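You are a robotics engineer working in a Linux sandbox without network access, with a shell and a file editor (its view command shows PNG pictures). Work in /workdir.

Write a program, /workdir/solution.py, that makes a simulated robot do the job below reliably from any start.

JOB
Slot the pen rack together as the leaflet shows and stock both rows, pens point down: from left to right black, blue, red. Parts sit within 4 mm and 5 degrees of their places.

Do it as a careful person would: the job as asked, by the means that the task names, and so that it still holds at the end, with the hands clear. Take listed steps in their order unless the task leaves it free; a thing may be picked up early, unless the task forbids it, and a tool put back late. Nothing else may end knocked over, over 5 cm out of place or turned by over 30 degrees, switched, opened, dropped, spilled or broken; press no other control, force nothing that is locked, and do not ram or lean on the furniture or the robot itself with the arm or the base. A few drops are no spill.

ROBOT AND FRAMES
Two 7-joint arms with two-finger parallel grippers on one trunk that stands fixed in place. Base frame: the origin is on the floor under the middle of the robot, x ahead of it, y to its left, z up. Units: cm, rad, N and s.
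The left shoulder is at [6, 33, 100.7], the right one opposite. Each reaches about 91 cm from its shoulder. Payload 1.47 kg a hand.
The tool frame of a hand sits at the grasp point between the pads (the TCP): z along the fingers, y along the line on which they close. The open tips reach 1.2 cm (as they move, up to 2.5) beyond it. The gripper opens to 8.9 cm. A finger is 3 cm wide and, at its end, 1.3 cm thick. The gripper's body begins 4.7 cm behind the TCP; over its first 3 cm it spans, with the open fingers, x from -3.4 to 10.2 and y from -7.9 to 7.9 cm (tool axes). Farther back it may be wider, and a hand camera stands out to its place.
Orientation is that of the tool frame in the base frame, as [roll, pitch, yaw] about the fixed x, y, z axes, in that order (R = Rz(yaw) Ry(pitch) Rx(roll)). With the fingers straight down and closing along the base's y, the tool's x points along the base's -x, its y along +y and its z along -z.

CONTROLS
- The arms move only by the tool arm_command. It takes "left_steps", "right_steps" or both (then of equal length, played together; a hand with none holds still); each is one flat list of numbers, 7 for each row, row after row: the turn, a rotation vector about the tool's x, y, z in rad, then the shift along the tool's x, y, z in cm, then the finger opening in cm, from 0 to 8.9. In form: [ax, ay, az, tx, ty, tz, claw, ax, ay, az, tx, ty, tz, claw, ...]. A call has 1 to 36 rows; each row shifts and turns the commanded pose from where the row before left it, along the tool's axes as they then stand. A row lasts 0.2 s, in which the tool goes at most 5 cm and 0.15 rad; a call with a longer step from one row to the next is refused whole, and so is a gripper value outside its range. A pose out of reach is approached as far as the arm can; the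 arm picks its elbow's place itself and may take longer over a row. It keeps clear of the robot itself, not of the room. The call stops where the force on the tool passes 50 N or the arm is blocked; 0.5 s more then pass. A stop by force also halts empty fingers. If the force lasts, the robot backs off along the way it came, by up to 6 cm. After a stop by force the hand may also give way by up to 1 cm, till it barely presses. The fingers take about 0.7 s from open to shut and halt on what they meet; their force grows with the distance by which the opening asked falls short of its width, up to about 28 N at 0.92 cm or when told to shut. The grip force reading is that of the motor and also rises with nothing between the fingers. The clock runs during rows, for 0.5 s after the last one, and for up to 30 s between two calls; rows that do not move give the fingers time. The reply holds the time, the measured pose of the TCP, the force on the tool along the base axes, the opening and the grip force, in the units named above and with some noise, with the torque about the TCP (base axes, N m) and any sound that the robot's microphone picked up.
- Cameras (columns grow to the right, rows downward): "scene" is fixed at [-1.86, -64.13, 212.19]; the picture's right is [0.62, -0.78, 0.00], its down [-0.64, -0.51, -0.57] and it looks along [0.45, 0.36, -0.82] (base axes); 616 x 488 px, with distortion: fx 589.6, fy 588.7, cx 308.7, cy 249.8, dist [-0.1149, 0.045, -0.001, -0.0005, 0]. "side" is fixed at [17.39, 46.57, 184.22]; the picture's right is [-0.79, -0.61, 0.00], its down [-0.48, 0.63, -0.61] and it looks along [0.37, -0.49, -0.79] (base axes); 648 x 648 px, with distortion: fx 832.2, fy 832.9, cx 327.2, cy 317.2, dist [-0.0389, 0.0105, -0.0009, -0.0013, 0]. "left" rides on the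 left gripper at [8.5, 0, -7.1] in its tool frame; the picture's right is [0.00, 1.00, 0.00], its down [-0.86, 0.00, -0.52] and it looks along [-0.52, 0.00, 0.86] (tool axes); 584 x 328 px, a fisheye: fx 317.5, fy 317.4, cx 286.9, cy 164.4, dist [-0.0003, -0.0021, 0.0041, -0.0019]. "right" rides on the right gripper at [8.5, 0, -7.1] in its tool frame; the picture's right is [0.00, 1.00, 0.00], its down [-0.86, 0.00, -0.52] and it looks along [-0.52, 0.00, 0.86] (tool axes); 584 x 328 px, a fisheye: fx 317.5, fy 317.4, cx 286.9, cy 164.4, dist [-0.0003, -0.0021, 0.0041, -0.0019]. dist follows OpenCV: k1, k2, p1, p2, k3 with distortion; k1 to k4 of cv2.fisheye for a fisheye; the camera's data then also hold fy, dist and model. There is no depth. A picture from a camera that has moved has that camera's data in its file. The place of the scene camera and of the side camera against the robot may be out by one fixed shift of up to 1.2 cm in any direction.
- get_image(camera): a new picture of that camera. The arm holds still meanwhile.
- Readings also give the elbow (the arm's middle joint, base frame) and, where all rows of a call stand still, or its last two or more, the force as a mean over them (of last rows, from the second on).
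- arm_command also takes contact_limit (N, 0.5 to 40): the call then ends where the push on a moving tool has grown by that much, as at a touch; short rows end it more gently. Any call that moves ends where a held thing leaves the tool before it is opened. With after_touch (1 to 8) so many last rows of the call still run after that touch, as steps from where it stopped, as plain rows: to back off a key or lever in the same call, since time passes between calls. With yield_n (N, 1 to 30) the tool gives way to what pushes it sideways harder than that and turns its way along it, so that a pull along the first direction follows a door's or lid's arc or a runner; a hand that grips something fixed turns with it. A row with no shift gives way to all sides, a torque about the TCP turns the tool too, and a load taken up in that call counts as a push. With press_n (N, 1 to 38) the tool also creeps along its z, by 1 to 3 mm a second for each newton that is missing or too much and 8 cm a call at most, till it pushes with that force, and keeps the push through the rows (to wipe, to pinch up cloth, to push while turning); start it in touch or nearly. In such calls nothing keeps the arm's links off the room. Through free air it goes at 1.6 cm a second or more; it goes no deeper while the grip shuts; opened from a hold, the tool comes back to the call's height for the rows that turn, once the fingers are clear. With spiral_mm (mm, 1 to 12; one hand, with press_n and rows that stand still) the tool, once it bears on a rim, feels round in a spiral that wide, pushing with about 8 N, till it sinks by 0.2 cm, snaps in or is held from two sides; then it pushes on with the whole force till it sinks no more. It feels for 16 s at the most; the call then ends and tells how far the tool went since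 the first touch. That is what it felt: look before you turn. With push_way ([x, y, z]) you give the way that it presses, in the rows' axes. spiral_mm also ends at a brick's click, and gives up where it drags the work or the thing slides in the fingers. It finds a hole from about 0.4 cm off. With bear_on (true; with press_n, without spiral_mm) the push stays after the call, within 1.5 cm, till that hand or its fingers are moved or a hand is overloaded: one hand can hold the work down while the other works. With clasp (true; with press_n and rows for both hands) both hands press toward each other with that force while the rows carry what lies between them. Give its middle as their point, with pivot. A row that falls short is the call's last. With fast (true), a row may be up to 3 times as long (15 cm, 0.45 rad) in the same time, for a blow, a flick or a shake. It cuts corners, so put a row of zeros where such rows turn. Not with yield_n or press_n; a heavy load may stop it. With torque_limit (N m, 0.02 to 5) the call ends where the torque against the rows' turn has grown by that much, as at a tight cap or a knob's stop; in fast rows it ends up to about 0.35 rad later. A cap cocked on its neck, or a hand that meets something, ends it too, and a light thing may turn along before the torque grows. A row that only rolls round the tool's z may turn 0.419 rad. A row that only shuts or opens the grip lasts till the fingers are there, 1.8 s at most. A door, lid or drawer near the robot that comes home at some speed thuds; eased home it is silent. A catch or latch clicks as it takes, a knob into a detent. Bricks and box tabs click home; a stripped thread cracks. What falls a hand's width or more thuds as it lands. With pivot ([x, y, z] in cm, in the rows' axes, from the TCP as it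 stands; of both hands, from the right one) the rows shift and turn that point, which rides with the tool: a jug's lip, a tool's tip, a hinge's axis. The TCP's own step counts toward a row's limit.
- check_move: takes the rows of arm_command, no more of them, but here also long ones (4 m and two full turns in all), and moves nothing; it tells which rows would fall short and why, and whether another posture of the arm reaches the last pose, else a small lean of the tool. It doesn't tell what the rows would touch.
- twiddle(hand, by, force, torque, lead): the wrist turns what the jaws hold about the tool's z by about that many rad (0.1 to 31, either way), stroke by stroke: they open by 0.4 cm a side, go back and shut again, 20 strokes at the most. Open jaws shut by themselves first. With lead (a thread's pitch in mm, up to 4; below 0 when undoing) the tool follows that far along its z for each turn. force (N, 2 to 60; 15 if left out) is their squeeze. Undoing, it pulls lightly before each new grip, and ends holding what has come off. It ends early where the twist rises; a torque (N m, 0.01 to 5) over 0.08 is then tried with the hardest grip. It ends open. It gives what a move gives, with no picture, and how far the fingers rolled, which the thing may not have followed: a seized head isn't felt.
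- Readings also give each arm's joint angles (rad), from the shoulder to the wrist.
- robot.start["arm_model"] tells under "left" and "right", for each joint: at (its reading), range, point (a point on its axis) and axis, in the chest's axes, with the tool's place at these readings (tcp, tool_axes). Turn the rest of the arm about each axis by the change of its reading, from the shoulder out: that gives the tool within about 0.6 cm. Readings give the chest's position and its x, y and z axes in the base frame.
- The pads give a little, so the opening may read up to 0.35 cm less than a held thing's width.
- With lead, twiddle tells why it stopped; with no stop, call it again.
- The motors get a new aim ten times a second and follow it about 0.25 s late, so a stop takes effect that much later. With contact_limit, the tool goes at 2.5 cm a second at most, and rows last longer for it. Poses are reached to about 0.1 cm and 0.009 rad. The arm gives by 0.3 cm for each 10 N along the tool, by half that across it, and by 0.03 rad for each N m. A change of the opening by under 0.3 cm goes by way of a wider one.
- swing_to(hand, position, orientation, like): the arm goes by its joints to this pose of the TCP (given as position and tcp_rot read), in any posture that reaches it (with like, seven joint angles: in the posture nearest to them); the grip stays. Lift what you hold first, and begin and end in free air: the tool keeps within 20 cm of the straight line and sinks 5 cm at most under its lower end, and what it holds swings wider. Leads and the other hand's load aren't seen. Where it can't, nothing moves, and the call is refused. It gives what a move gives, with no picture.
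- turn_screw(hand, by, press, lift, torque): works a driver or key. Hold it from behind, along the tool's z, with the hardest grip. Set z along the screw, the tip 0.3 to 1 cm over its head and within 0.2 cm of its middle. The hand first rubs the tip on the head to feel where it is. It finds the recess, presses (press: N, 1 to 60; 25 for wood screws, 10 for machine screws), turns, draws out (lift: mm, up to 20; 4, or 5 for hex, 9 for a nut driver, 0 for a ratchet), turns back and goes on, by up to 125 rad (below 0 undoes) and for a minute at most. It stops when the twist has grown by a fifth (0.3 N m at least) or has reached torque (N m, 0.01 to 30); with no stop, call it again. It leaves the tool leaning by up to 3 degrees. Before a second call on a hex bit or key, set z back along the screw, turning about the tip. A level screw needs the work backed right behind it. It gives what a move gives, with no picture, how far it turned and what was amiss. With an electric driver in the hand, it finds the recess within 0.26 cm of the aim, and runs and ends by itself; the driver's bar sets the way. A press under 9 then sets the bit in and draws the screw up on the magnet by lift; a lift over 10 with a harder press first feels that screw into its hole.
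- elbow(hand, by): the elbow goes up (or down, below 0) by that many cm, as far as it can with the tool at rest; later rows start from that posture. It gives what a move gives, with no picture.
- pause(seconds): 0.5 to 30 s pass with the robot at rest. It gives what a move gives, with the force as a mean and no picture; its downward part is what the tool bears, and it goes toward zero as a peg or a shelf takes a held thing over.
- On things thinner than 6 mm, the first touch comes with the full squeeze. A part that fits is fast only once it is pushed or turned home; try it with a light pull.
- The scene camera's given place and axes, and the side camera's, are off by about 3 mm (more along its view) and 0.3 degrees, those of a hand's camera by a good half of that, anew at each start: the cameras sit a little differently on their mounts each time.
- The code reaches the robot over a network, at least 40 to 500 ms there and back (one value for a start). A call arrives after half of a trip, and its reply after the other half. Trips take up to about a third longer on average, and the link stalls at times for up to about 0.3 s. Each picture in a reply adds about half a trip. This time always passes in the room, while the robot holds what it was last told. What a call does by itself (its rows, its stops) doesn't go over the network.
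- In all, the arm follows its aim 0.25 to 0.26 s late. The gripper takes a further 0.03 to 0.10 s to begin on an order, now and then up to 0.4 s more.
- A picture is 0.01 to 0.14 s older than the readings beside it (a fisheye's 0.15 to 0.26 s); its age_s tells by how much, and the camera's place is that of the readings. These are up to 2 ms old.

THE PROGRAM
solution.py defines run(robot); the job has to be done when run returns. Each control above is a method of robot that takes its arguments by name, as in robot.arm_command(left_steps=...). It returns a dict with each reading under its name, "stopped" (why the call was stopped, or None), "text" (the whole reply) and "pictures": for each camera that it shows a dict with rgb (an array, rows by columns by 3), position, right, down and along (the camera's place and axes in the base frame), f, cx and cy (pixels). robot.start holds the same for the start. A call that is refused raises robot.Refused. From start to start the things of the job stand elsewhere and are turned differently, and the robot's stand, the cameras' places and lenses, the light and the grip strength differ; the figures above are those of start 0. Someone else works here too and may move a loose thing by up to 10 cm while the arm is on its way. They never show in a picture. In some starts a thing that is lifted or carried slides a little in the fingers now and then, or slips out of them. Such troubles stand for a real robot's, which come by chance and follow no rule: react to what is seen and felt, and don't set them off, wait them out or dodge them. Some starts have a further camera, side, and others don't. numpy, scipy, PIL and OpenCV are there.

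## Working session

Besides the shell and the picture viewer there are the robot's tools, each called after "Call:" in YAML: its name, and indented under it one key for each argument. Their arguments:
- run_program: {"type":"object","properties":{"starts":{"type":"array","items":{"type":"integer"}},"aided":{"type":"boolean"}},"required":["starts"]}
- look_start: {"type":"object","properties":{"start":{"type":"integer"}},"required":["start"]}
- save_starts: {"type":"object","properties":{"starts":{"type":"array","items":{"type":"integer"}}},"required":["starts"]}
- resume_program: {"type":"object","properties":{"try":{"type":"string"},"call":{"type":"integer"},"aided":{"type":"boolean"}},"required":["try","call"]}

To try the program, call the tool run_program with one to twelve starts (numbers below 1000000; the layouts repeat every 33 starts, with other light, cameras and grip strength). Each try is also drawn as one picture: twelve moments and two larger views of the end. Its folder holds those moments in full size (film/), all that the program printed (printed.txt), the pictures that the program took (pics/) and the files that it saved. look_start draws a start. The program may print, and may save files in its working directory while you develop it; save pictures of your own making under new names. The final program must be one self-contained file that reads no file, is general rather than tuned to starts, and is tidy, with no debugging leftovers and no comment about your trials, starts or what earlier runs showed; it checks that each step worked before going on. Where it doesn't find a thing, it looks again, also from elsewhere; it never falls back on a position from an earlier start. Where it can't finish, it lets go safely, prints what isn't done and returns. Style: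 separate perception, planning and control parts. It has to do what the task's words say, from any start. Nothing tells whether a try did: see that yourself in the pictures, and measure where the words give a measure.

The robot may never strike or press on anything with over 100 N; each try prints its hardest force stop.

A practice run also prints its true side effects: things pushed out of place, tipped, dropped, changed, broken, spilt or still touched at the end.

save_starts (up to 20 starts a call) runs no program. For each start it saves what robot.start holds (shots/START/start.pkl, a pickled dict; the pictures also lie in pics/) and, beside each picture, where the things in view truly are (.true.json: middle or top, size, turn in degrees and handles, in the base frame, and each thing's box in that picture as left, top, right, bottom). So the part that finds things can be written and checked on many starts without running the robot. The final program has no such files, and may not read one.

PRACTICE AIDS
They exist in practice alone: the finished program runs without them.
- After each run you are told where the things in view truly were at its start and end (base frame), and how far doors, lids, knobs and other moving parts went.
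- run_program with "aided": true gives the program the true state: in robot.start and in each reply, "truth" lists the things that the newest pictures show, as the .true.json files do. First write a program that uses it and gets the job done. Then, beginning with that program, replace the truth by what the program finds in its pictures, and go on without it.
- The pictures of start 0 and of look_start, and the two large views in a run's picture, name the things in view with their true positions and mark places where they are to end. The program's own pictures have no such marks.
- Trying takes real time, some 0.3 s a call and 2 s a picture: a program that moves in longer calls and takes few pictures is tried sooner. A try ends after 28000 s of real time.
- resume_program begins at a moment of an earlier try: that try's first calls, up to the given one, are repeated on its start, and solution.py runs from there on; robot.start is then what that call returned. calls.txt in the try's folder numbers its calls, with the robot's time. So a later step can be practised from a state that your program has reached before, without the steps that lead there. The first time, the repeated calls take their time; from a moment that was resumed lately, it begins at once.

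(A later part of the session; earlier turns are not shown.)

View /workdir/v/scenes0.png

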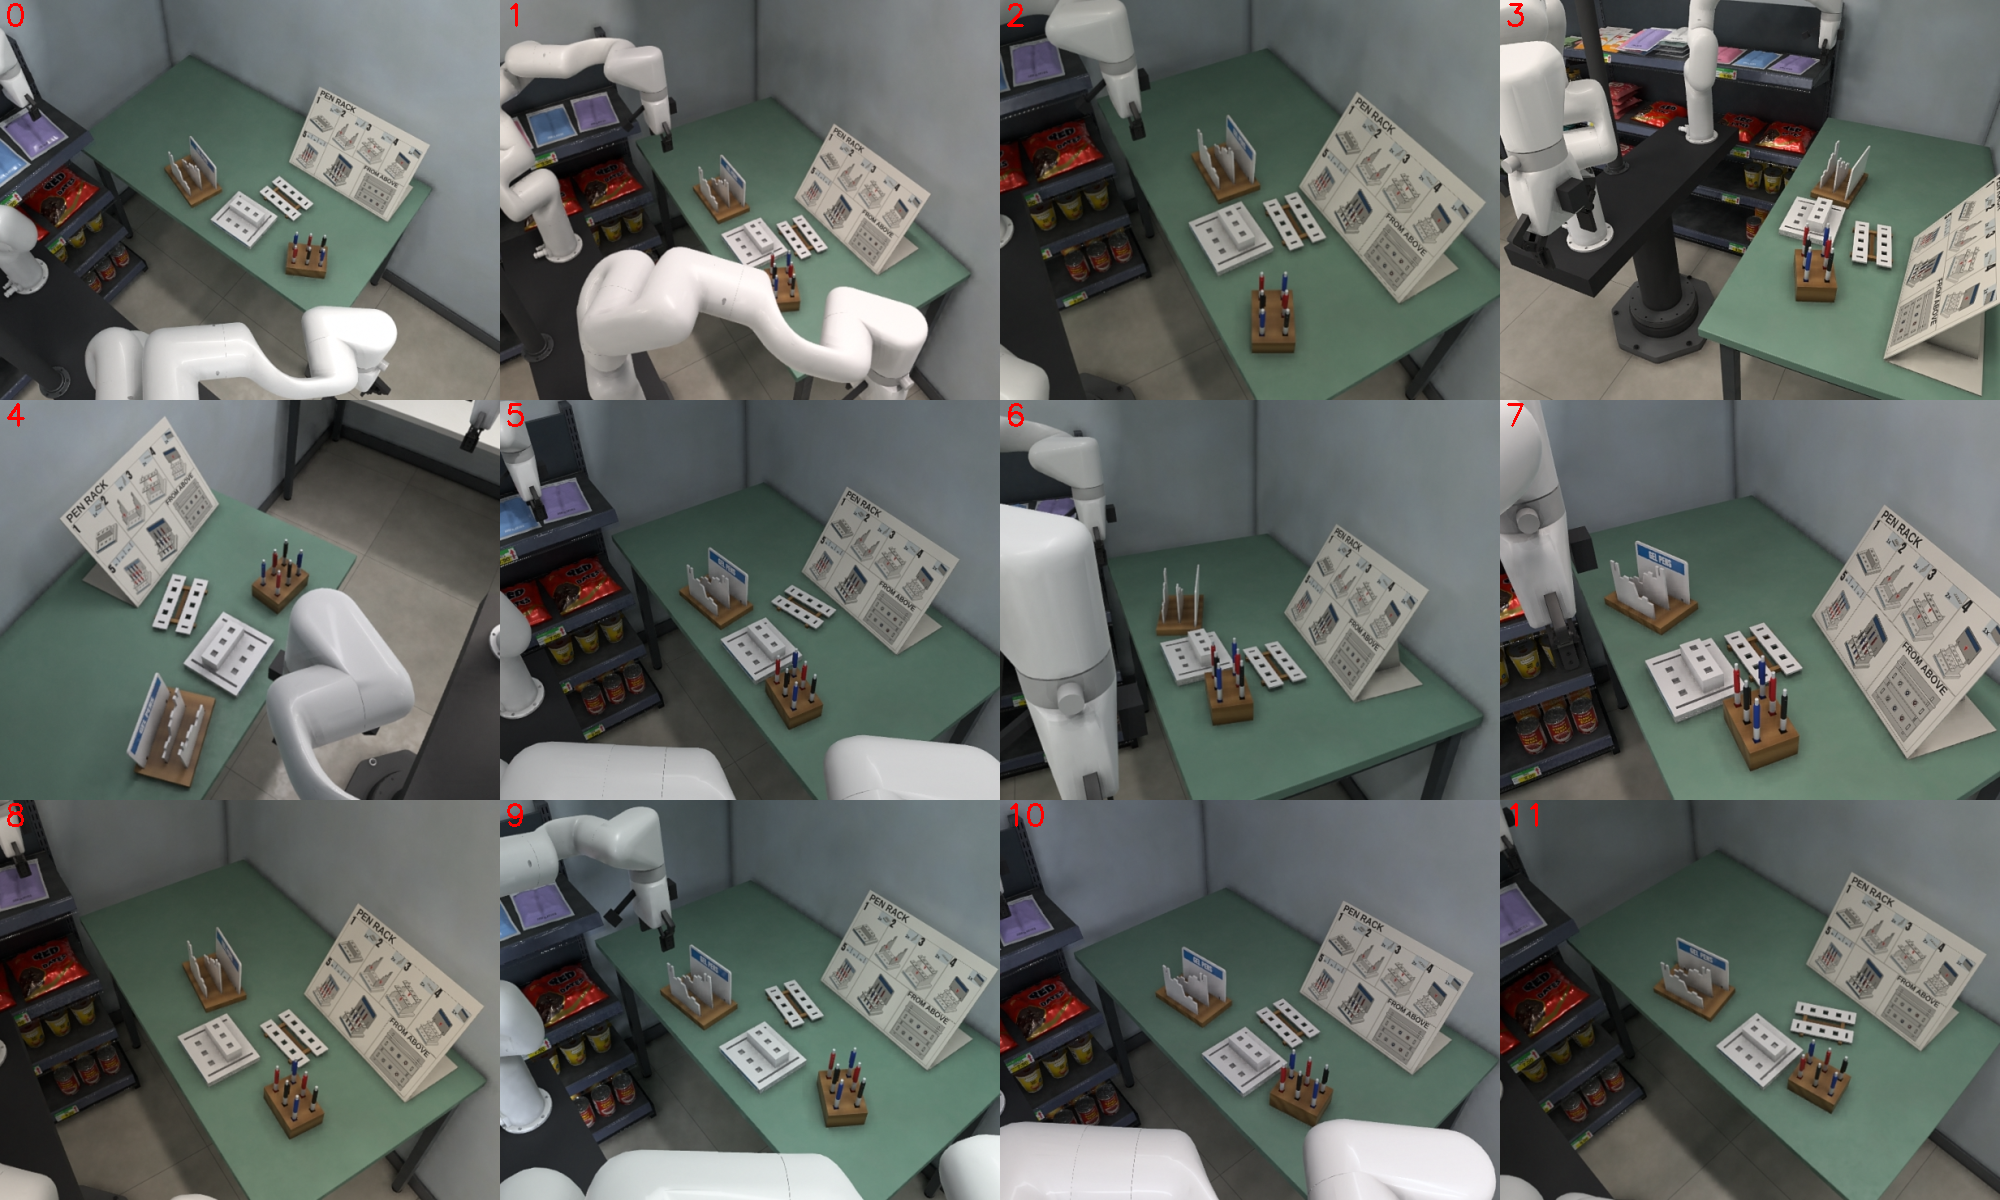

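View /workdir/v/leaf0.png

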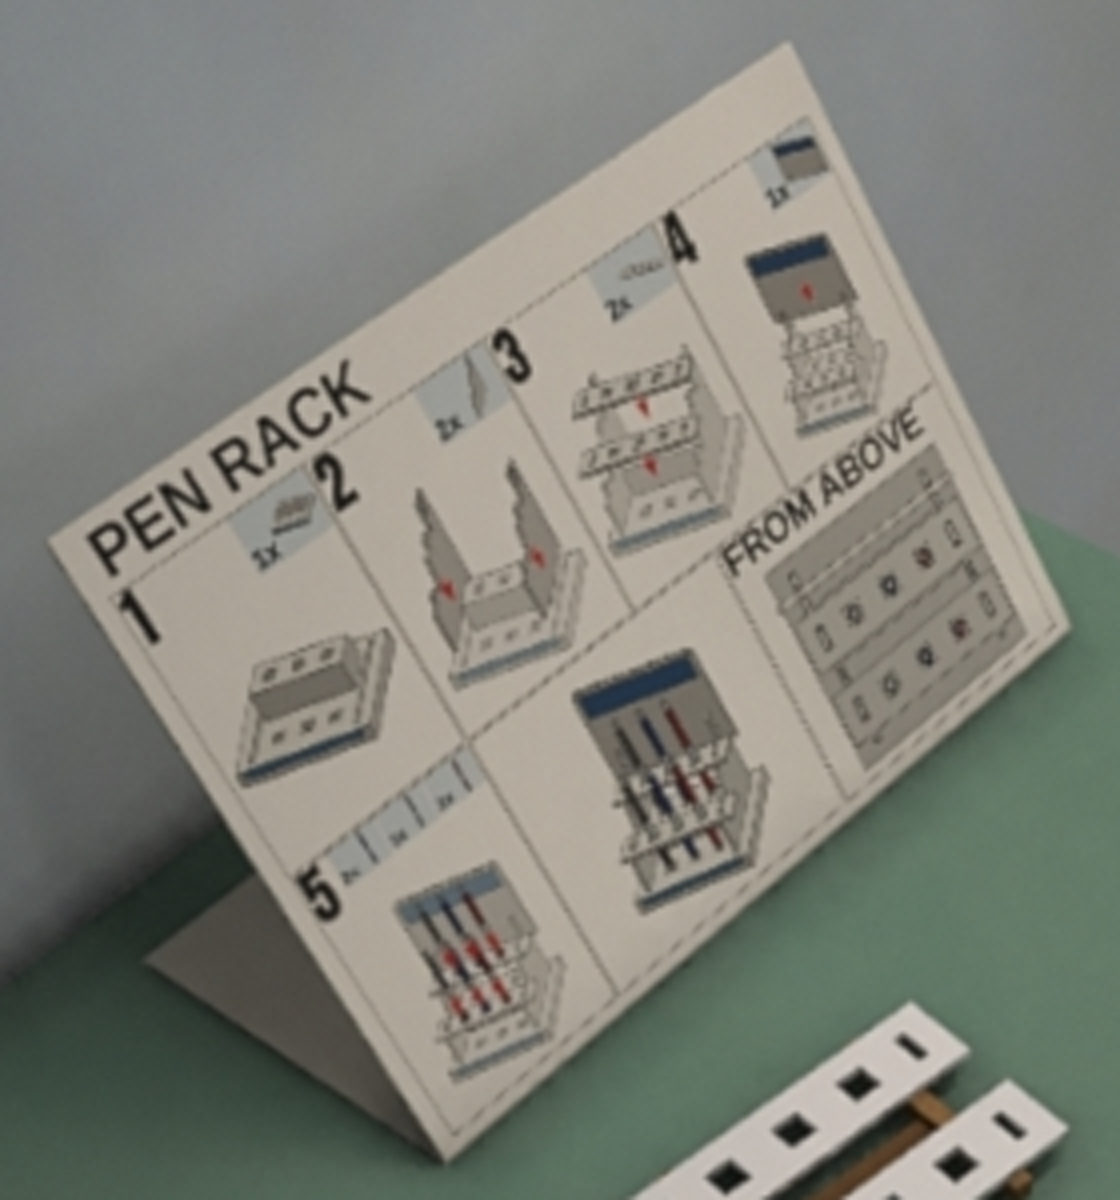

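View /workdir/v/parts0.png

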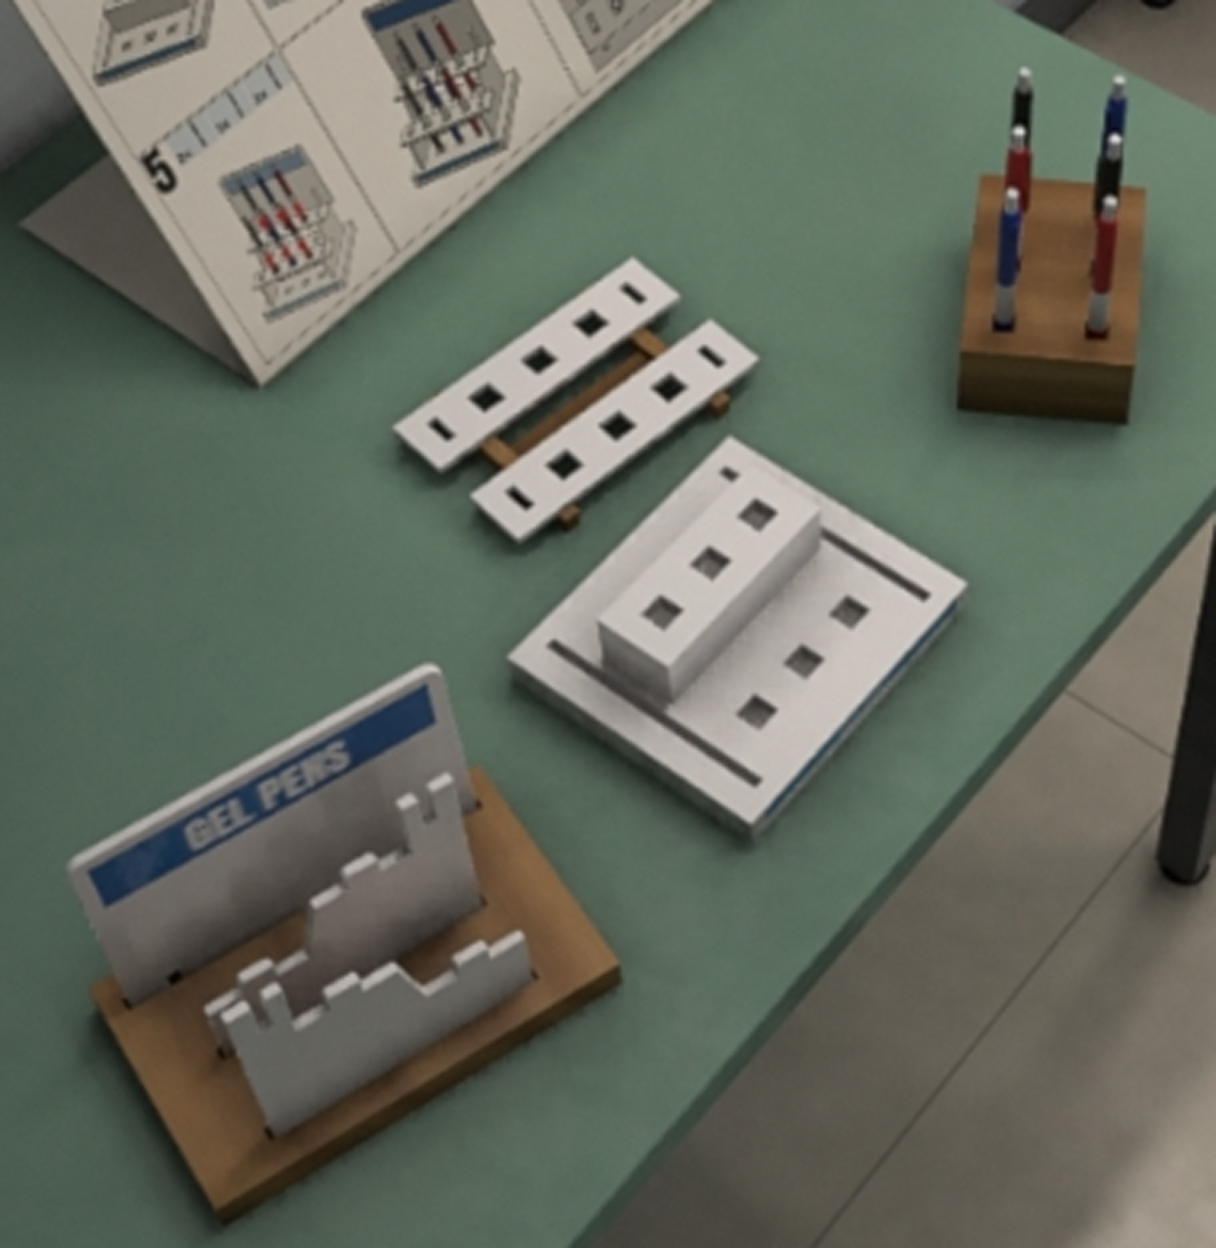

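```bash
cd /workdir; cat > dev/summ.py <<'E'
import pickle,json,glob,numpy as np
names=set()
for s in range(33):
    d=pickle.load(open(f'shots/{s}/start.pkl','rb'))
    T={}
    for f in glob.glob(f'shots/{s}/pics/*.true.json'):
        for t in json.load(open(f))['things']:
            if 'centre' not in t or 'size' not in t: print('   ???',t); continue
            T[(t['name'],tuple(t['centre']))]=t; names.add(t['name'])
    g=lambda n:[t for k,t in sorted(T.items()) if t['name']==n]
    f=lambda n:' '.join(f"({t['centre'][0]:.0f},{t['centre'][1]:.0f},{t['centre'][2]:.1f},{t['yaw']:.0f})" for t in g(n))
    pens=np.array([t['centre'] for t in g('click pen')])
    print(s,len(d['pictures']),'L',np.round(d['left_position']),'R',np.round(d['right_position']),'base',f('pen rack base'),'side',f('side panel'),'hdr',f('header panel'),'pl',f('hole plate'),'pens',len(pens),pens.mean(0).round(1),'shelf',[t['centre'][:2] for t in g('arm sleeve pack')][-1:])
print(names)
E
python3 dev/summ.py
```

```text
0 4 L [ 38.  57. 109.] R [ 32. -64. 110.] base  side (63,18,80.8,-18) (68,17,80.8,162) hdr (72,16,80.8,-108) pl (79,-14,75.4,-98) (85,-14,75.4,-98) pens 6 [ 65.4 -33.9  81.7] shelf [[38.0, 60.0]]
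1 4 L [ 43.  26. 108.] R [ 46. -66. 106.] base (61,2,76.7,-90) side (57,27,80.8,0) (62,27,80.8,-180) hdr (66,27,80.8,-90) pl (73,-3,75.4,-94) (79,-4,75.4,-94) pens 6 [ 58.3 -18.4  81.7] shelf []
2 4 L [ 47.  24. 101.] R [ 35. -60. 102.] base (61,2,76.7,-90) side (66,24,80.8,-2) (70,24,80.8,178) hdr (75,23,80.8,-92) pl (74,-1,75.4,-96) (81,-2,75.4,-96) pens 6 [ 58.2 -23.8  81.7] shelf []
3 4 L [ 45.  66. 100.] R [ 34. -62. 105.] base  side (60,19,80.8,-8) (64,18,80.8,172) hdr (69,18,80.8,-98) pl (75,-7,75.4,-83) (82,-6,75.4,-83) pens 6 [ 67.  -25.2  81.7] shelf [[33.0, 65.0]]
4 4 L [ 41.  21. 107.] R [ 38. -57. 109.] base (66,7,76.7,-90) side (61,28,80.8,19) (65,30,80.8,-161) hdr (69,32,80.8,-71) pl (82,1,75.4,-71) (87,3,75.4,-71) pens 6 [ 65.2 -16.   81.7] shelf []
5 4 L [ 29.  66. 105.] R [ 40. -53. 109.] base  side (61,35,80.8,8) (66,36,80.8,-172) hdr (71,36,80.8,-82) pl (83,18,75.4,-76) (89,19,75.4,-76) pens 6 [62.9 -6.2 81.7] shelf [[38.0, 80.0]]
6 4 L [47. 26. 99.] R [ 38. -56. 107.] base (66,7,76.7,-90) side (64,31,80.8,-20) (68,30,80.8,160) hdr (73,28,80.8,-110) pl (80,-3,75.4,-90) (86,-3,75.4,-90) pens 6 [ 67.6 -11.8  81.7] shelf []
   ??? {'name': 'arm sleeve pack', 'centre': [37.9, 65.1, 97.6], 'corners': [[31.9, 77.5, 97.2], [29.6, 54.0, 97.2], [43.8, 52.6, 97.2], [46.2, 76.1, 97.2]], 'top_z': 99.0, 'box': [-9, 168, 83, 248]}
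   ??? {'name': 'arm sleeve pack', 'centre': [37.9, 65.1, 97.6], 'corners': [[31.9, 77.5, 97.2], [29.6, 54.0, 97.2], [43.8, 52.6, 97.2], [46.2, 76.1, 97.2]], 'top_z': 99.0}
   ??? {'name': 'arm sleeve pack', 'centre': [37.9, 65.1, 97.6], 'corners': [[31.9, 77.5, 97.2], [29.6, 54.0, 97.2], [43.8, 52.6, 97.2], [46.2, 76.1, 97.2]], 'top_z': 99.0}
   ??? {'name': 'arm sleeve pack', 'centre': [37.9, 65.1, 97.6], 'corners': [[31.9, 77.5, 97.2], [29.6, 54.0, 97.2], [43.8, 52.6, 97.2], [46.2, 76.1, 97.2]], 'top_z': 99.0, 'box': [94, 109, 603, 335]}
7 4 L [ 35.  61. 100.] R [ 44. -22. 108.] base  side (62,24,80.8,25) (66,26,80.8,-155) hdr (71,28,80.8,-65) pl (78,-3,75.4,-91) (84,-3,75.4,-91) pens 6 [ 70.7 -21.2  81.7] shelf [[22.0, 65.0]]
8 4 L [ 35.  61. 108.] R [ 36. -60. 108.] base  side (67,25,80.8,-7) (72,24,80.8,173) hdr (77,24,80.8,-97) pl (76,-6,75.4,-87) (83,-6,75.4,-87) pens 6 [ 67.3 -22.6  81.7] shelf [[33.0, 70.0]]
9 4 L [ 47.  34. 105.] R [ 41. -53. 109.] base (61,12,76.7,-90) side (55,39,80.8,6) (59,40,80.8,-174) hdr (64,40,80.8,-84) pl (77,22,75.4,-102) (83,21,75.4,-102) pens 6 [ 66.9 -10.1  81.7] shelf []
10 4 L [ 33.  63. 107.] R [ 38. -58. 110.] base  side (65,30,80.8,9) (70,30,80.8,-171) hdr (75,31,80.8,-81) pl (81,5,75.4,-95) (87,4,75.4,-95) pens 6 [ 68.1 -16.8  81.7] shelf [[38.0, 70.0]]
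11 4 L [ 46.  66. 108.] R [ 34. -62. 100.] base  side (63,18,80.8,13) (67,19,80.8,-167) hdr (72,20,80.8,-77) pl (82,-16,75.4,-60) (87,-13,75.4,-60) pens 6 [ 68.7 -25.6  81.7] shelf [[38.0, 60.0]]
12 4 L [ 41.  22. 110.] R [ 47. -64. 104.] base (61,7,76.7,-90) side (58,29,80.8,27) (62,31,80.8,-153) hdr (66,33,80.8,-63) pl (73,7,75.4,-89) (79,8,75.4,-89) pens 6 [ 63.8 -18.2  81.7] shelf []
   ??? {'name': 'arm sleeve pack', 'centre': [33.0, 65.0, 97.6], 'corners': [[27.2, 77.5, 97.2], [24.8, 54.0, 97.2], [38.8, 52.6, 97.2], [41.4, 76.0, 97.1]], 'top_z': 99.0, 'box': [10, 14, 99, 112]}
   ??? {'name': 'arm sleeve pack', 'centre': [33.0, 65.0, 97.6], 'corners': [[27.2, 77.5, 97.2], [24.8, 54.0, 97.2], [38.8, 52.6, 97.2], [41.4, 76.0, 97.1]], 'top_z': 99.0}
   ??? {'name': 'arm sleeve pack', 'centre': [33.0, 65.0, 97.6], 'corners': [[27.2, 77.5, 97.2], [24.8, 54.0, 97.2], [38.8, 52.6, 97.2], [41.4, 76.0, 97.1]], 'top_z': 99.0}
   ??? {'name': 'arm sleeve pack', 'centre': [33.0, 65.0, 97.6], 'corners': [[27.2, 77.5, 97.2], [24.8, 54.0, 97.2], [38.8, 52.6, 97.2], [41.4, 76.0, 97.1]], 'top_z': 99.0, 'box': [80, -46, 627, 278]}
13 4 L [ 35.  60. 100.] R [ 43. -17. 108.] base (61,-3,76.7,-90) side (56,24,80.8,-14) (61,23,80.8,166) hdr (66,22,80.8,-104) pl (76,-7,75.4,-88) (82,-7,75.4,-88) pens 6 [ 63.1 -21.1  81.7] shelf [[17.0, 65.0]]
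14 4 L [ 42.  19. 104.] R [ 45. -67. 105.] base (61,2,76.7,-90) side (54,22,80.8,0) (59,22,80.8,-180) hdr (64,22,80.8,-90) pl (75,8,75.4,-98) (81,7,75.4,-98) pens 6 [ 67.5 -19.8  81.7] shelf []
15 4 L [ 35.  61. 108.] R [ 44. -67.  99.] base  side (58,22,80.8,27) (62,24,80.8,-153) hdr (66,26,80.8,-63) pl (74,-0,75.4,-93) (80,-0,75.4,-93) pens 6 [ 63.6 -22.1  81.7] shelf [[33.0, 70.0]]
16 4 L [ 38.  58. 109.] R [ 33. -63. 100.] base  side (65,16,80.8,-3) (70,16,80.8,177) hdr (75,15,80.8,-93) pl (72,-5,75.4,-90) (79,-5,75.4,-90) pens 6 [ 62.3 -26.3  81.7] shelf [[33.0, 60.0]]
17 4 L [ 39.  25. 109.] R [ 41. -53. 106.] base (61,12,76.7,-90) side (52,39,80.8,4) (57,39,80.8,-176) hdr (62,40,80.8,-86) pl (73,14,75.4,-84) (80,15,75.4,-84) pens 6 [ 57.6 -10.2  81.7] shelf []
18 4 L [ 33.  63. 106.] R [ 47. -65. 103.] base  side (63,26,80.8,25) (67,28,80.8,-155) hdr (71,30,80.8,-65) pl (76,-3,75.4,-83) (82,-2,75.4,-83) pens 6 [ 63.6 -15.7  81.7] shelf [[33.0, 70.0]]
19 4 L [ 45.  67. 101.] R [ 34. -61. 103.] base  side (62,18,80.8,5) (67,18,80.8,-175) hdr (72,19,80.8,-85) pl (75,-3,75.4,-100) (81,-4,75.4,-100) pens 6 [ 66.  -22.8  81.7] shelf [[33.0, 65.0]]
20 4 L [ 41.  21. 106.] R [ 38. -57. 109.] base (61,7,76.7,-90) side (56,28,80.8,2) (60,28,80.8,-178) hdr (65,28,80.8,-88) pl (76,10,75.4,-102) (82,8,75.4,-102) pens 6 [ 68.2 -13.2  81.7] shelf []
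21 4 L [57. 24. 99.] R [ 41. -22. 104.] base (66,-3,76.7,-90) side (63,26,80.8,-37) (67,23,80.8,143) hdr (70,20,80.8,-127) pl (80,-1,75.4,-89) (86,-1,75.4,-89) pens 6 [ 70.8 -25.4  81.7] shelf []
22 4 L [ 37.  28. 108.] R [ 48. -62. 104.] base  side (66,28,80.8,21) (70,30,80.8,-159) hdr (74,32,80.8,-69) pl (78,4,75.4,-92) (84,4,75.4,-92) pens 6 [61.5 -9.8 81.7] shelf []
23 4 L [ 37.  58. 109.] R [ 33. -63. 105.] base  side (60,19,80.8,-9) (64,18,80.8,171) hdr (69,17,80.8,-99) pl (76,-12,75.4,-92) (82,-12,75.4,-92) pens 6 [ 63.  -29.1  81.7] shelf [[33.0, 65.0]]
24 4 L [ 35.  61. 109.] R [ 44. -68. 102.] base  side (65,22,80.8,38) (69,25,80.8,-142) hdr (72,28,80.8,-52) pl (79,-9,75.4,-79) (85,-8,75.4,-79) pens 6 [ 62.6 -22.   81.7] shelf [[38.0, 65.0]]
25 4 L [ 42.  20. 108.] R [ 46. -65. 102.] base (61,2,76.7,-90) side (62,27,80.8,22) (66,29,80.8,-158) hdr (70,31,80.8,-68) pl (74,-1,75.4,-84) (80,-1,75.4,-84) pens 6 [ 64.5 -19.4  81.7] shelf []
26 4 L [ 38.  58. 109.] R [ 48. -23. 101.] base (61,-8,76.7,-90) side (68,16,80.8,23) (72,17,80.8,-157) hdr (77,19,80.8,-67) pl (74,-9,75.4,-90) (80,-9,75.4,-90) pens 6 [ 57.2 -27.8  81.7] shelf [[33.0, 60.0]]
27 4 L [ 37.  58. 107.] R [ 33. -62. 100.] base  side (63,14,80.8,36) (67,17,80.8,-144) hdr (71,20,80.8,-54) pl (77,-9,75.4,-72) (83,-7,75.4,-72) pens 6 [ 66.7 -26.6  81.7] shelf [[33.0, 60.0]]
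28 4 L [ 38.  26. 110.] R [ 50. -60. 103.] base (61,12,76.7,-90) side (58,37,80.8,-25) (63,35,80.8,155) hdr (67,33,80.8,-115) pl (74,9,75.4,-100) (80,8,75.4,-100) pens 6 [ 57.9 -11.2  81.7] shelf []
   ??? {'name': 'arm sleeve pack', 'centre': [37.8, 65.0, 97.6], 'corners': [[32.0, 77.5, 97.2], [29.6, 54.0, 97.2], [43.7, 52.6, 97.2], [46.2, 76.0, 97.2]], 'top_z': 99.1, 'box': [312, 36, 426, 113]}
   ??? {'name': 'arm sleeve pack', 'centre': [37.8, 65.0, 97.6], 'corners': [[32.0, 77.5, 97.2], [29.6, 54.0, 97.2], [43.7, 52.6, 97.2], [46.2, 76.0, 97.2]], 'top_z': 99.1, 'box': [64, 49, 138, 120]}
   ??? {'name': 'arm sleeve pack', 'centre': [37.8, 65.0, 97.6], 'corners': [[32.0, 77.5, 97.2], [29.6, 54.0, 97.2], [43.7, 52.6, 97.2], [46.2, 76.0, 97.2]], 'top_z': 99.1}
   ??? {'name': 'arm sleeve pack', 'centre': [37.8, 65.0, 97.6], 'corners': [[32.0, 77.5, 97.2], [29.6, 54.0, 97.2], [43.7, 52.6, 97.2], [46.2, 76.0, 97.2]], 'top_z': 99.1, 'box': [-70, -120, 611, 231]}
29 4 L [44. 68. 99.] R [ 43. -16. 106.] base (66,-3,76.7,-90) side (61,23,80.8,20) (65,25,80.8,-160) hdr (70,26,80.8,-70) pl (80,2,75.4,-104) (86,1,75.4,-104) pens 6 [ 71.4 -25.3  81.7] shelf [[22.0, 65.0]]
30 4 L [ 34.  62. 109.] R [ 45. -66. 102.] base  side (54,25,80.8,-2) (58,25,80.8,178) hdr (63,24,80.8,-92) pl (74,2,75.4,-86) (80,3,75.4,-86) pens 6 [ 63.4 -19.3  81.7] shelf [[33.0, 70.0]]
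31 4 L [ 56.  33. 100.] R [ 45. -67. 100.] base (61,2,76.7,-90) side (68,30,80.8,-27) (72,28,80.8,153) hdr (76,26,80.8,-117) pl (75,-5,75.4,-95) (81,-5,75.4,-95) pens 6 [ 60.4 -24.   81.7] shelf [[33.0, 70.0]]
32 4 L [ 37.  58. 107.] R [ 52. -31. 102.] base (61,-8,76.7,-90) side (58,20,80.8,-10) (63,19,80.8,170) hdr (68,18,80.8,-100) pl (75,-5,75.4,-96) (82,-6,75.4,-96) pens 6 [ 55.4 -27.7  81.7] shelf [[33.0, 60.0]]
{'plate rest', 'header panel', 'pen rack base', 'arm sleeve pack', 'hole plate', 'panel holder', 'pen block', 'side panel', 'click pen', 'date bag'}
```

View /workdir/v/scenes1.png

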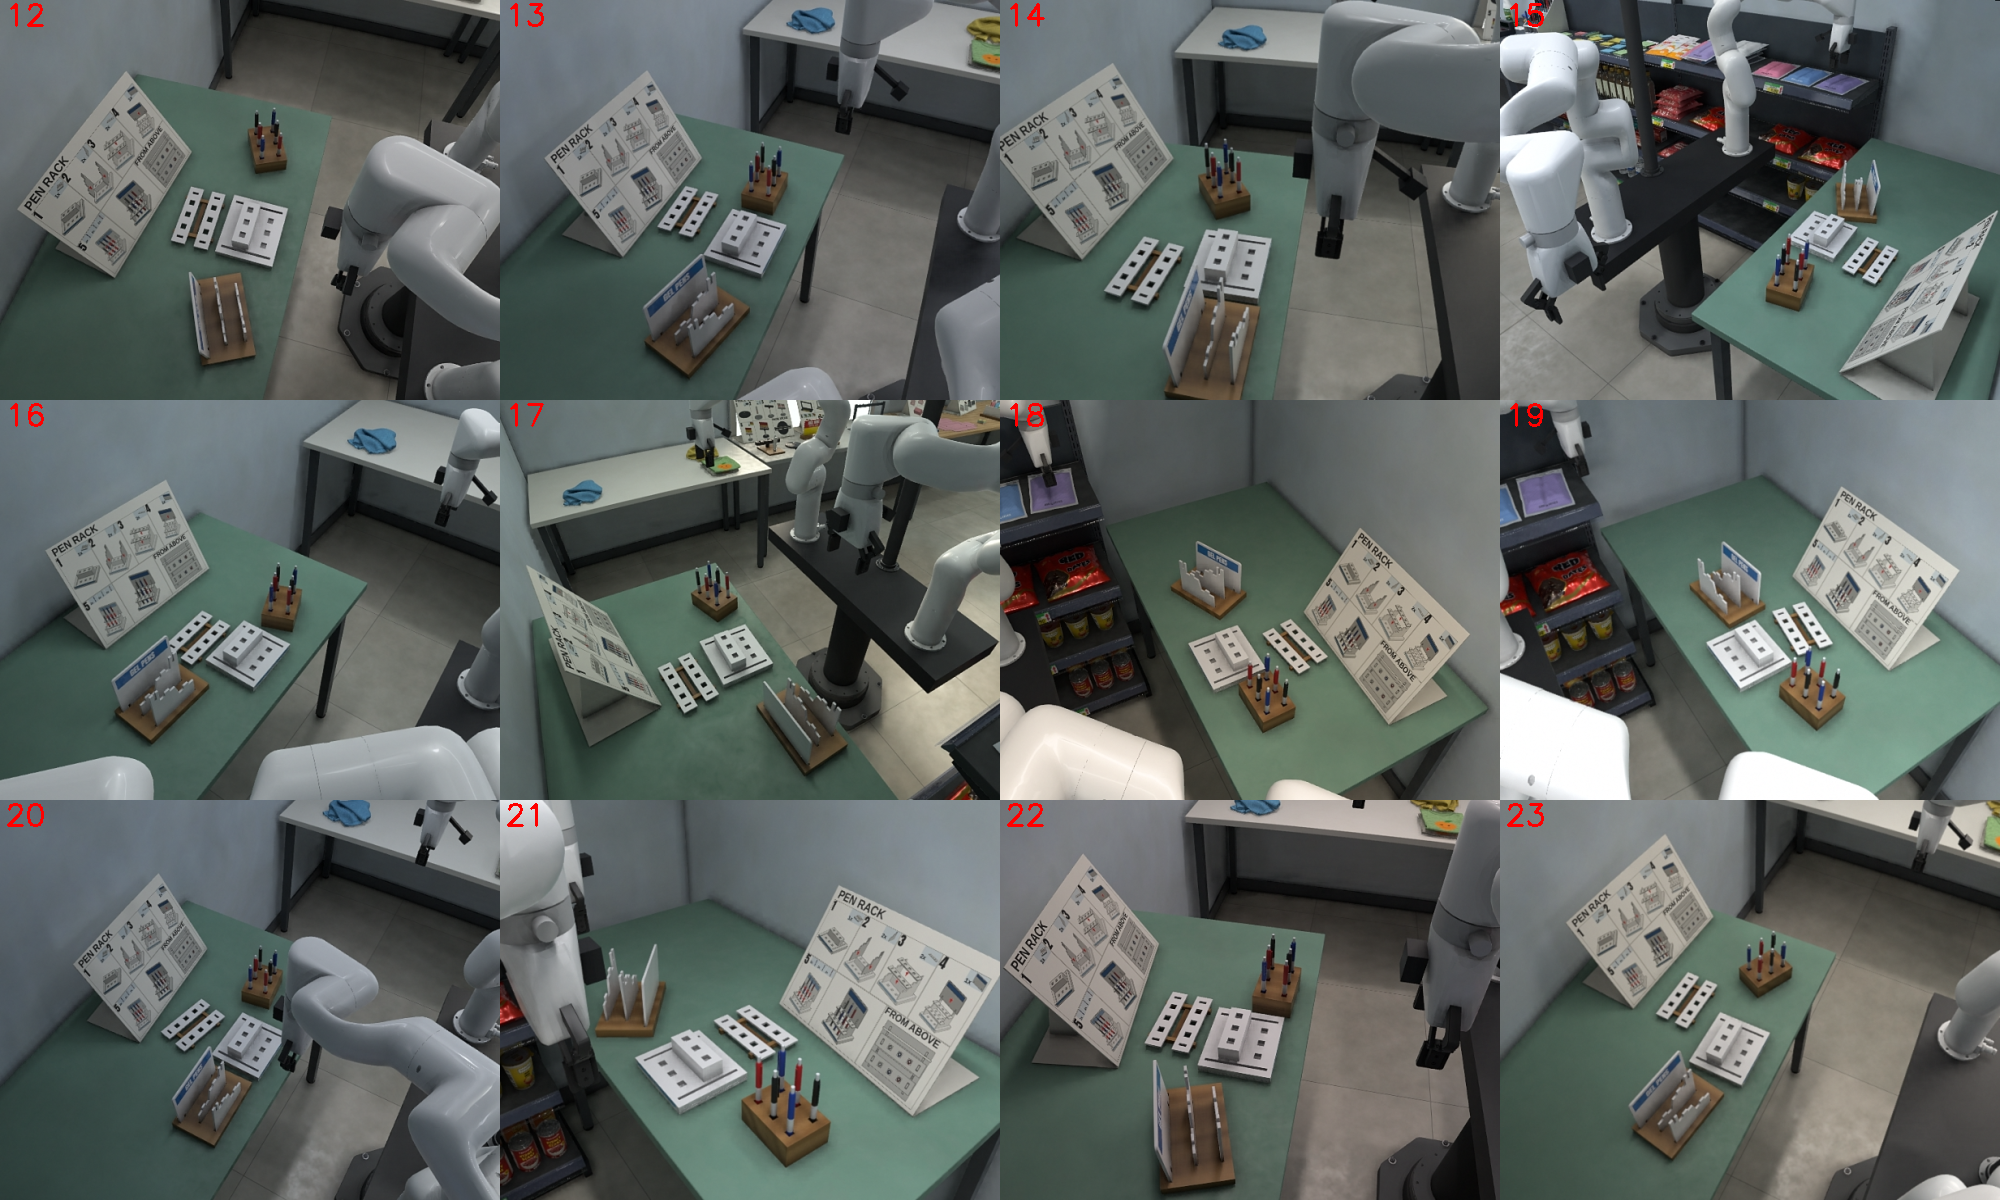

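View /workdir/v/scenes2.png

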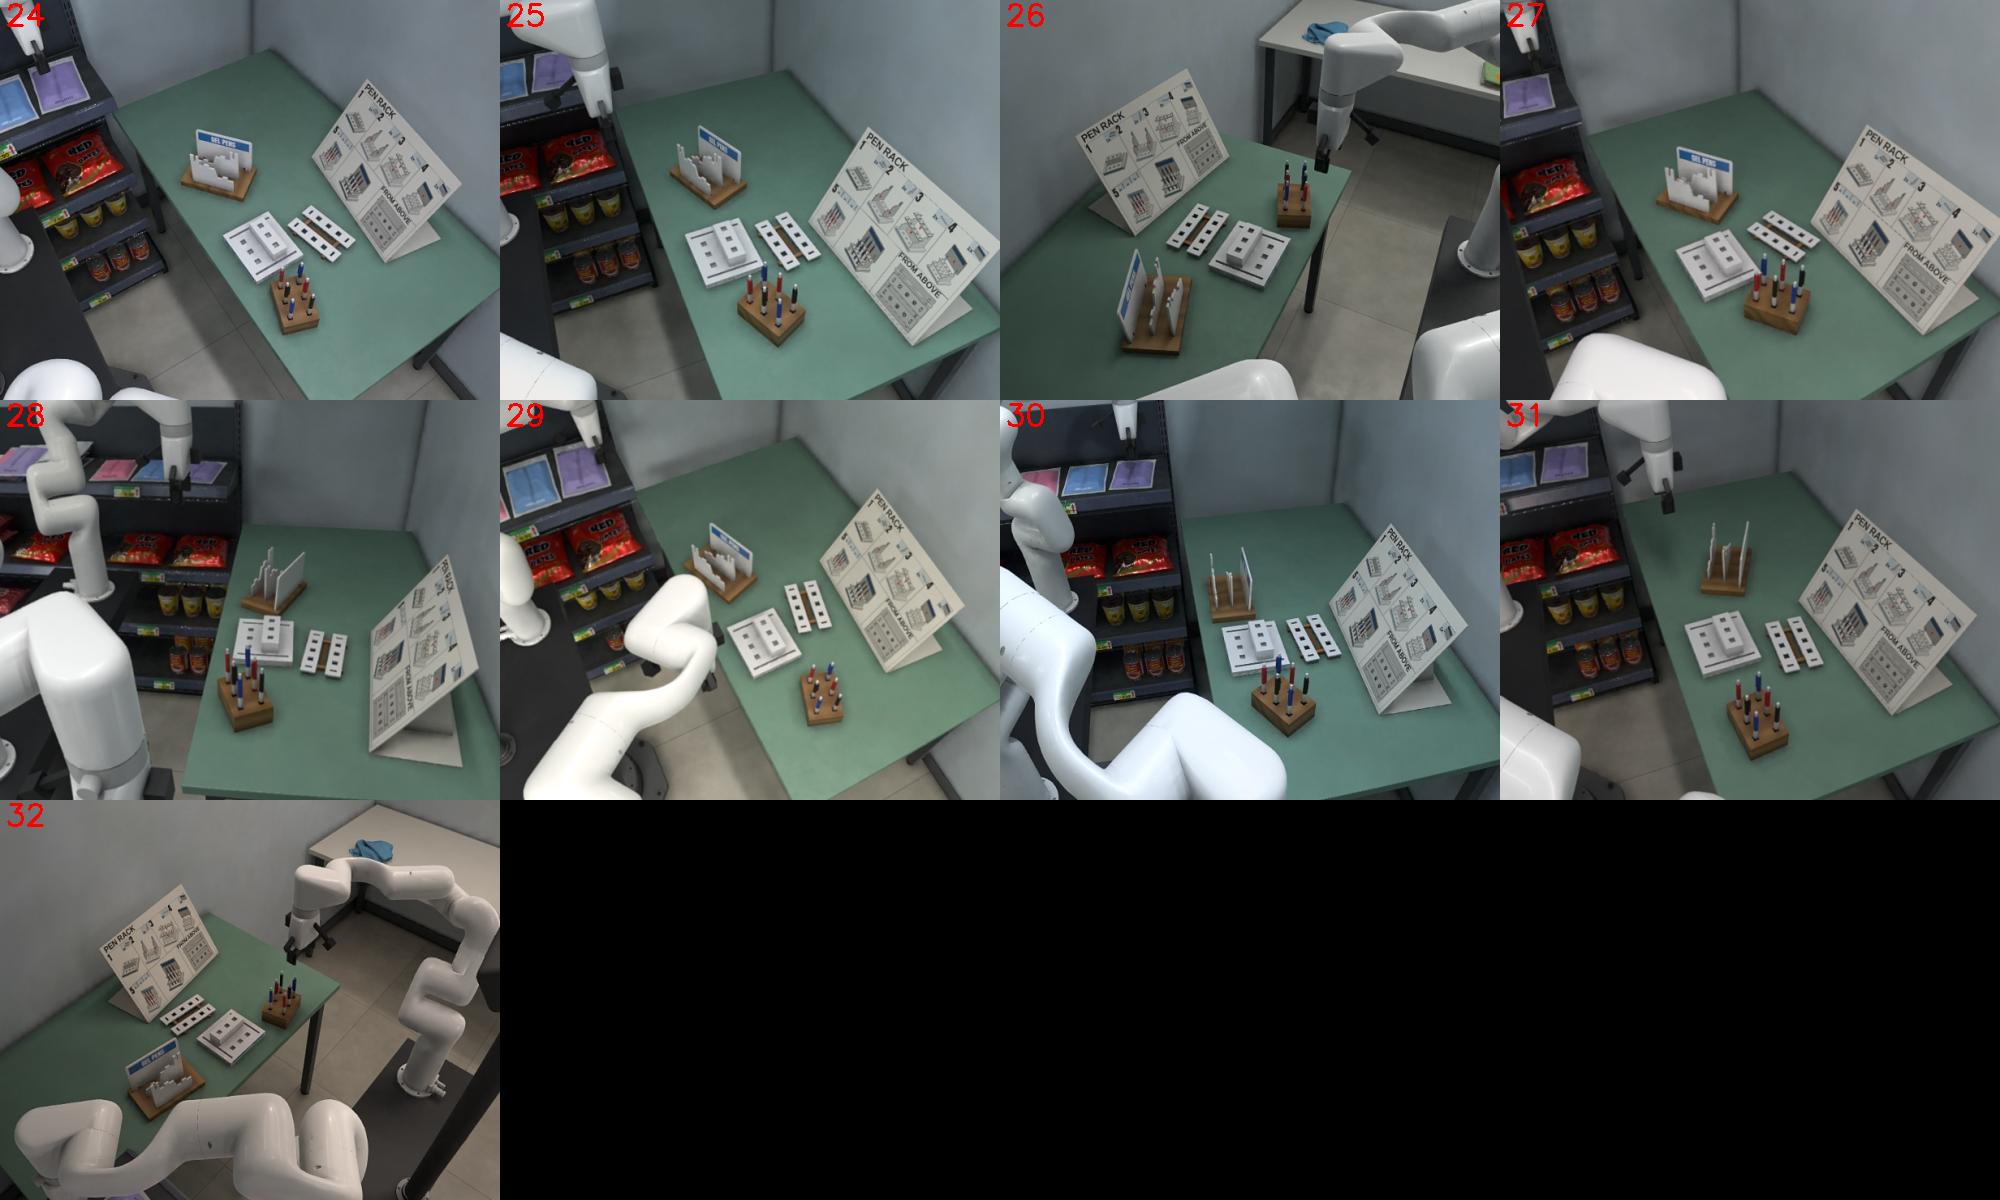

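Call:
look_start:
  start: 7

```text
time: 0.0
left_position: [34.72, 60.89, 99.52]
left_tcp_rot: [-3.142, 0.0, 3.141]
left_contact_force: [-0.3, 0.8, 1.0]
left_moment: [0.01, -0.03, 0.0]
left_finger_gap: 8.9
left_finger_force: 0.0
left_joint angles: [-0.71, -0.25, -0.056, 2.218, -0.014, 1.171, 2.384]
left_elbow: [4.19, 31.91, 130.48]
right_position: [44.19, -21.74, 108.46]
right_tcp_rot: [3.141, 0.0, 3.141]
right_contact_force: [0.0, -0.1, 0.8]
right_moment: [0.01, 0.0, -0.01]
right_finger_gap: 8.91
right_finger_force: 0.1
right_joint angles: [1.717, -0.712, -0.993, 1.944, -0.581, 1.627, -2.32]
right_elbow: [12.86, -49.12, 124.59]
chest position: [0.0, 0.01, 100.69]
chest axes: [[1.0, 0.0, 0.0], [0.0, 1.0, 0.0], [0.0, 0.0, 1.0]]
pictures: runs/003_start7/pics/000_scene.png, runs/003_start7/pics/000_right.png, runs/003_start7/pics/000_left.png, runs/003_start7/pics/000_side.png
```

View /workdir/runs/003_start7/pics/000_scene.png

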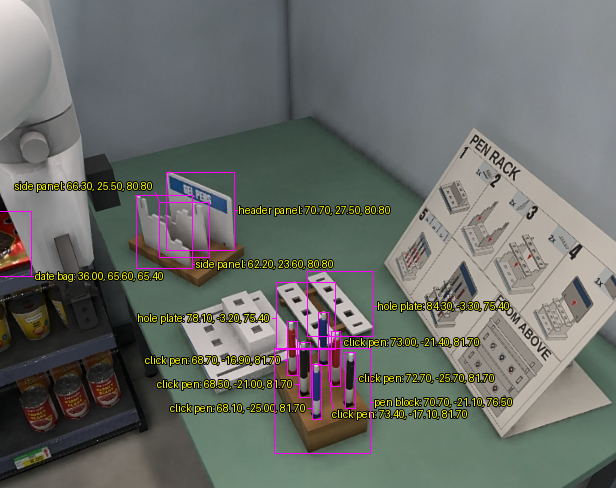

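```bash
cd /workdir; ls runs runs/*; for s in 1 2 4 6 9 12 14 17 20 21; do python3 - <<E
import json,glob
T={}
for f in glob.glob('shots/$s/pics/*.true.json'):
    for t in json.load(open(f))['things']:
        if t['name'] in ('plate rest','pen block','pen rack base','panel holder'):
            t.pop('box',None); T[t['name']]=t
print($s, list(T.values()))
E
done
```

```text
runs:
003_start7

runs/003_start7:
pics
1 [{'name': 'panel holder', 'centre': [61.6, 26.6, 75.0], 'size': [20.0, 12.5, 2.0], 'yaw': -90.0, 'tilt': 0, 'foot_top_z': [74.0, 76.0]}, {'name': 'pen rack base', 'centre': [61.0, 2.0, 76.7], 'size': [17.0, 15.1, 5.4], 'yaw': -90.0, 'tilt': 0, 'foot_top_z': [74.0, 79.4]}]
2 [{'name': 'panel holder', 'centre': [70.1, 23.6, 75.0], 'size': [20.0, 12.5, 2.0], 'yaw': -92.0, 'tilt': 0, 'foot_top_z': [74.0, 76.0]}, {'name': 'pen rack base', 'centre': [61.0, 2.0, 76.7], 'size': [17.0, 15.1, 5.4], 'yaw': -90.0, 'tilt': 0, 'foot_top_z': [74.0, 79.4]}]
4 [{'name': 'panel holder', 'centre': [64.8, 30.0, 75.0], 'size': [20.0, 12.5, 2.0], 'yaw': -71.0, 'tilt': 0, 'foot_top_z': [74.0, 76.0]}, {'name': 'pen rack base', 'centre': [66.0, 7.0, 76.7], 'size': [17.0, 15.1, 5.4], 'yaw': -90.0, 'tilt': 0, 'foot_top_z': [74.0, 79.4]}]
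6 [{'name': 'panel holder', 'centre': [68.0, 29.5, 75.0], 'size': [20.0, 12.5, 2.0], 'yaw': -110.0, 'tilt': 0, 'foot_top_z': [74.0, 76.0]}, {'name': 'pen rack base', 'centre': [66.0, 7.0, 76.7], 'size': [17.0, 15.1, 5.4], 'yaw': -90.0, 'tilt': 0, 'foot_top_z': [74.0, 79.4]}]
9 [{'name': 'panel holder', 'centre': [59.4, 39.8, 75.0], 'size': [20.0, 12.5, 2.0], 'yaw': -84.0, 'tilt': 0, 'foot_top_z': [74.0, 76.0]}, {'name': 'pen rack base', 'centre': [61.0, 12.0, 76.7], 'size': [17.0, 15.1, 5.4], 'yaw': -90.0, 'tilt': 0, 'foot_top_z': [74.0, 79.4]}]
12 [{'name': 'panel holder', 'centre': [61.7, 30.8, 75.0], 'size': [20.0, 12.5, 2.0], 'yaw': -63.0, 'tilt': 0, 'foot_top_z': [74.0, 76.0]}, {'name': 'pen rack base', 'centre': [61.0, 7.0, 76.7], 'size': [17.0, 15.1, 5.4], 'yaw': -90.0, 'tilt': 0, 'foot_top_z': [74.0, 79.4]}]
14 [{'name': 'panel holder', 'centre': [58.9, 22.4, 75.0], 'size': [20.0, 12.5, 2.0], 'yaw': -90.0, 'tilt': 0, 'foot_top_z': [74.0, 76.0]}, {'name': 'pen rack base', 'centre': [61.0, 2.0, 76.7], 'size': [17.0, 15.1, 5.4], 'yaw': -90.0, 'tilt': 0, 'foot_top_z': [74.0, 79.4]}]
17 [{'name': 'panel holder', 'centre': [56.9, 39.4, 75.0], 'size': [20.0, 12.5, 2.0], 'yaw': -86.0, 'tilt': 0, 'foot_top_z': [74.0, 76.0]}, {'name': 'pen rack base', 'centre': [61.0, 12.0, 76.7], 'size': [17.0, 15.1, 5.4], 'yaw': -90.0, 'tilt': 0, 'foot_top_z': [74.0, 79.4]}]
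20 [{'name': 'panel holder', 'centre': [60.1, 27.7, 75.0], 'size': [20.0, 12.5, 2.0], 'yaw': -88.0, 'tilt': 0, 'foot_top_z': [74.0, 76.0]}, {'name': 'pen rack base', 'centre': [61.0, 7.0, 76.7], 'size': [17.0, 15.1, 5.4], 'yaw': -90.0, 'tilt': 0, 'foot_top_z': [74.0, 79.4]}]
21 [{'name': 'panel holder', 'centre': [66.6, 23.3, 75.0], 'size': [20.0, 12.5, 2.0], 'yaw': -127.0, 'tilt': 0, 'foot_top_z': [74.0, 76.0]}, {'name': 'pen rack base', 'centre': [66.0, -3.0, 76.7], 'size': [17.0, 15.1, 5.4], 'yaw': -90.0, 'tilt': 0, 'foot_top_z': [74.0, 79.4]}, {'name': 'pen block', 'centre': [70.8, -25.3, 76.5], 'size': [12.5, 9.0, 5.0], 'yaw': -93.0, 'tilt': 0, 'foot_top_z': [74.0, 79.0]}, {'name': 'plate rest', 'centre': [83.2, -1.4, 74.6], 'size': [11.4, 11.0, 1.2], 'yaw': -89.0, 'tilt': 0, 'foot_top_z': [74.0, 75.2]}]
```

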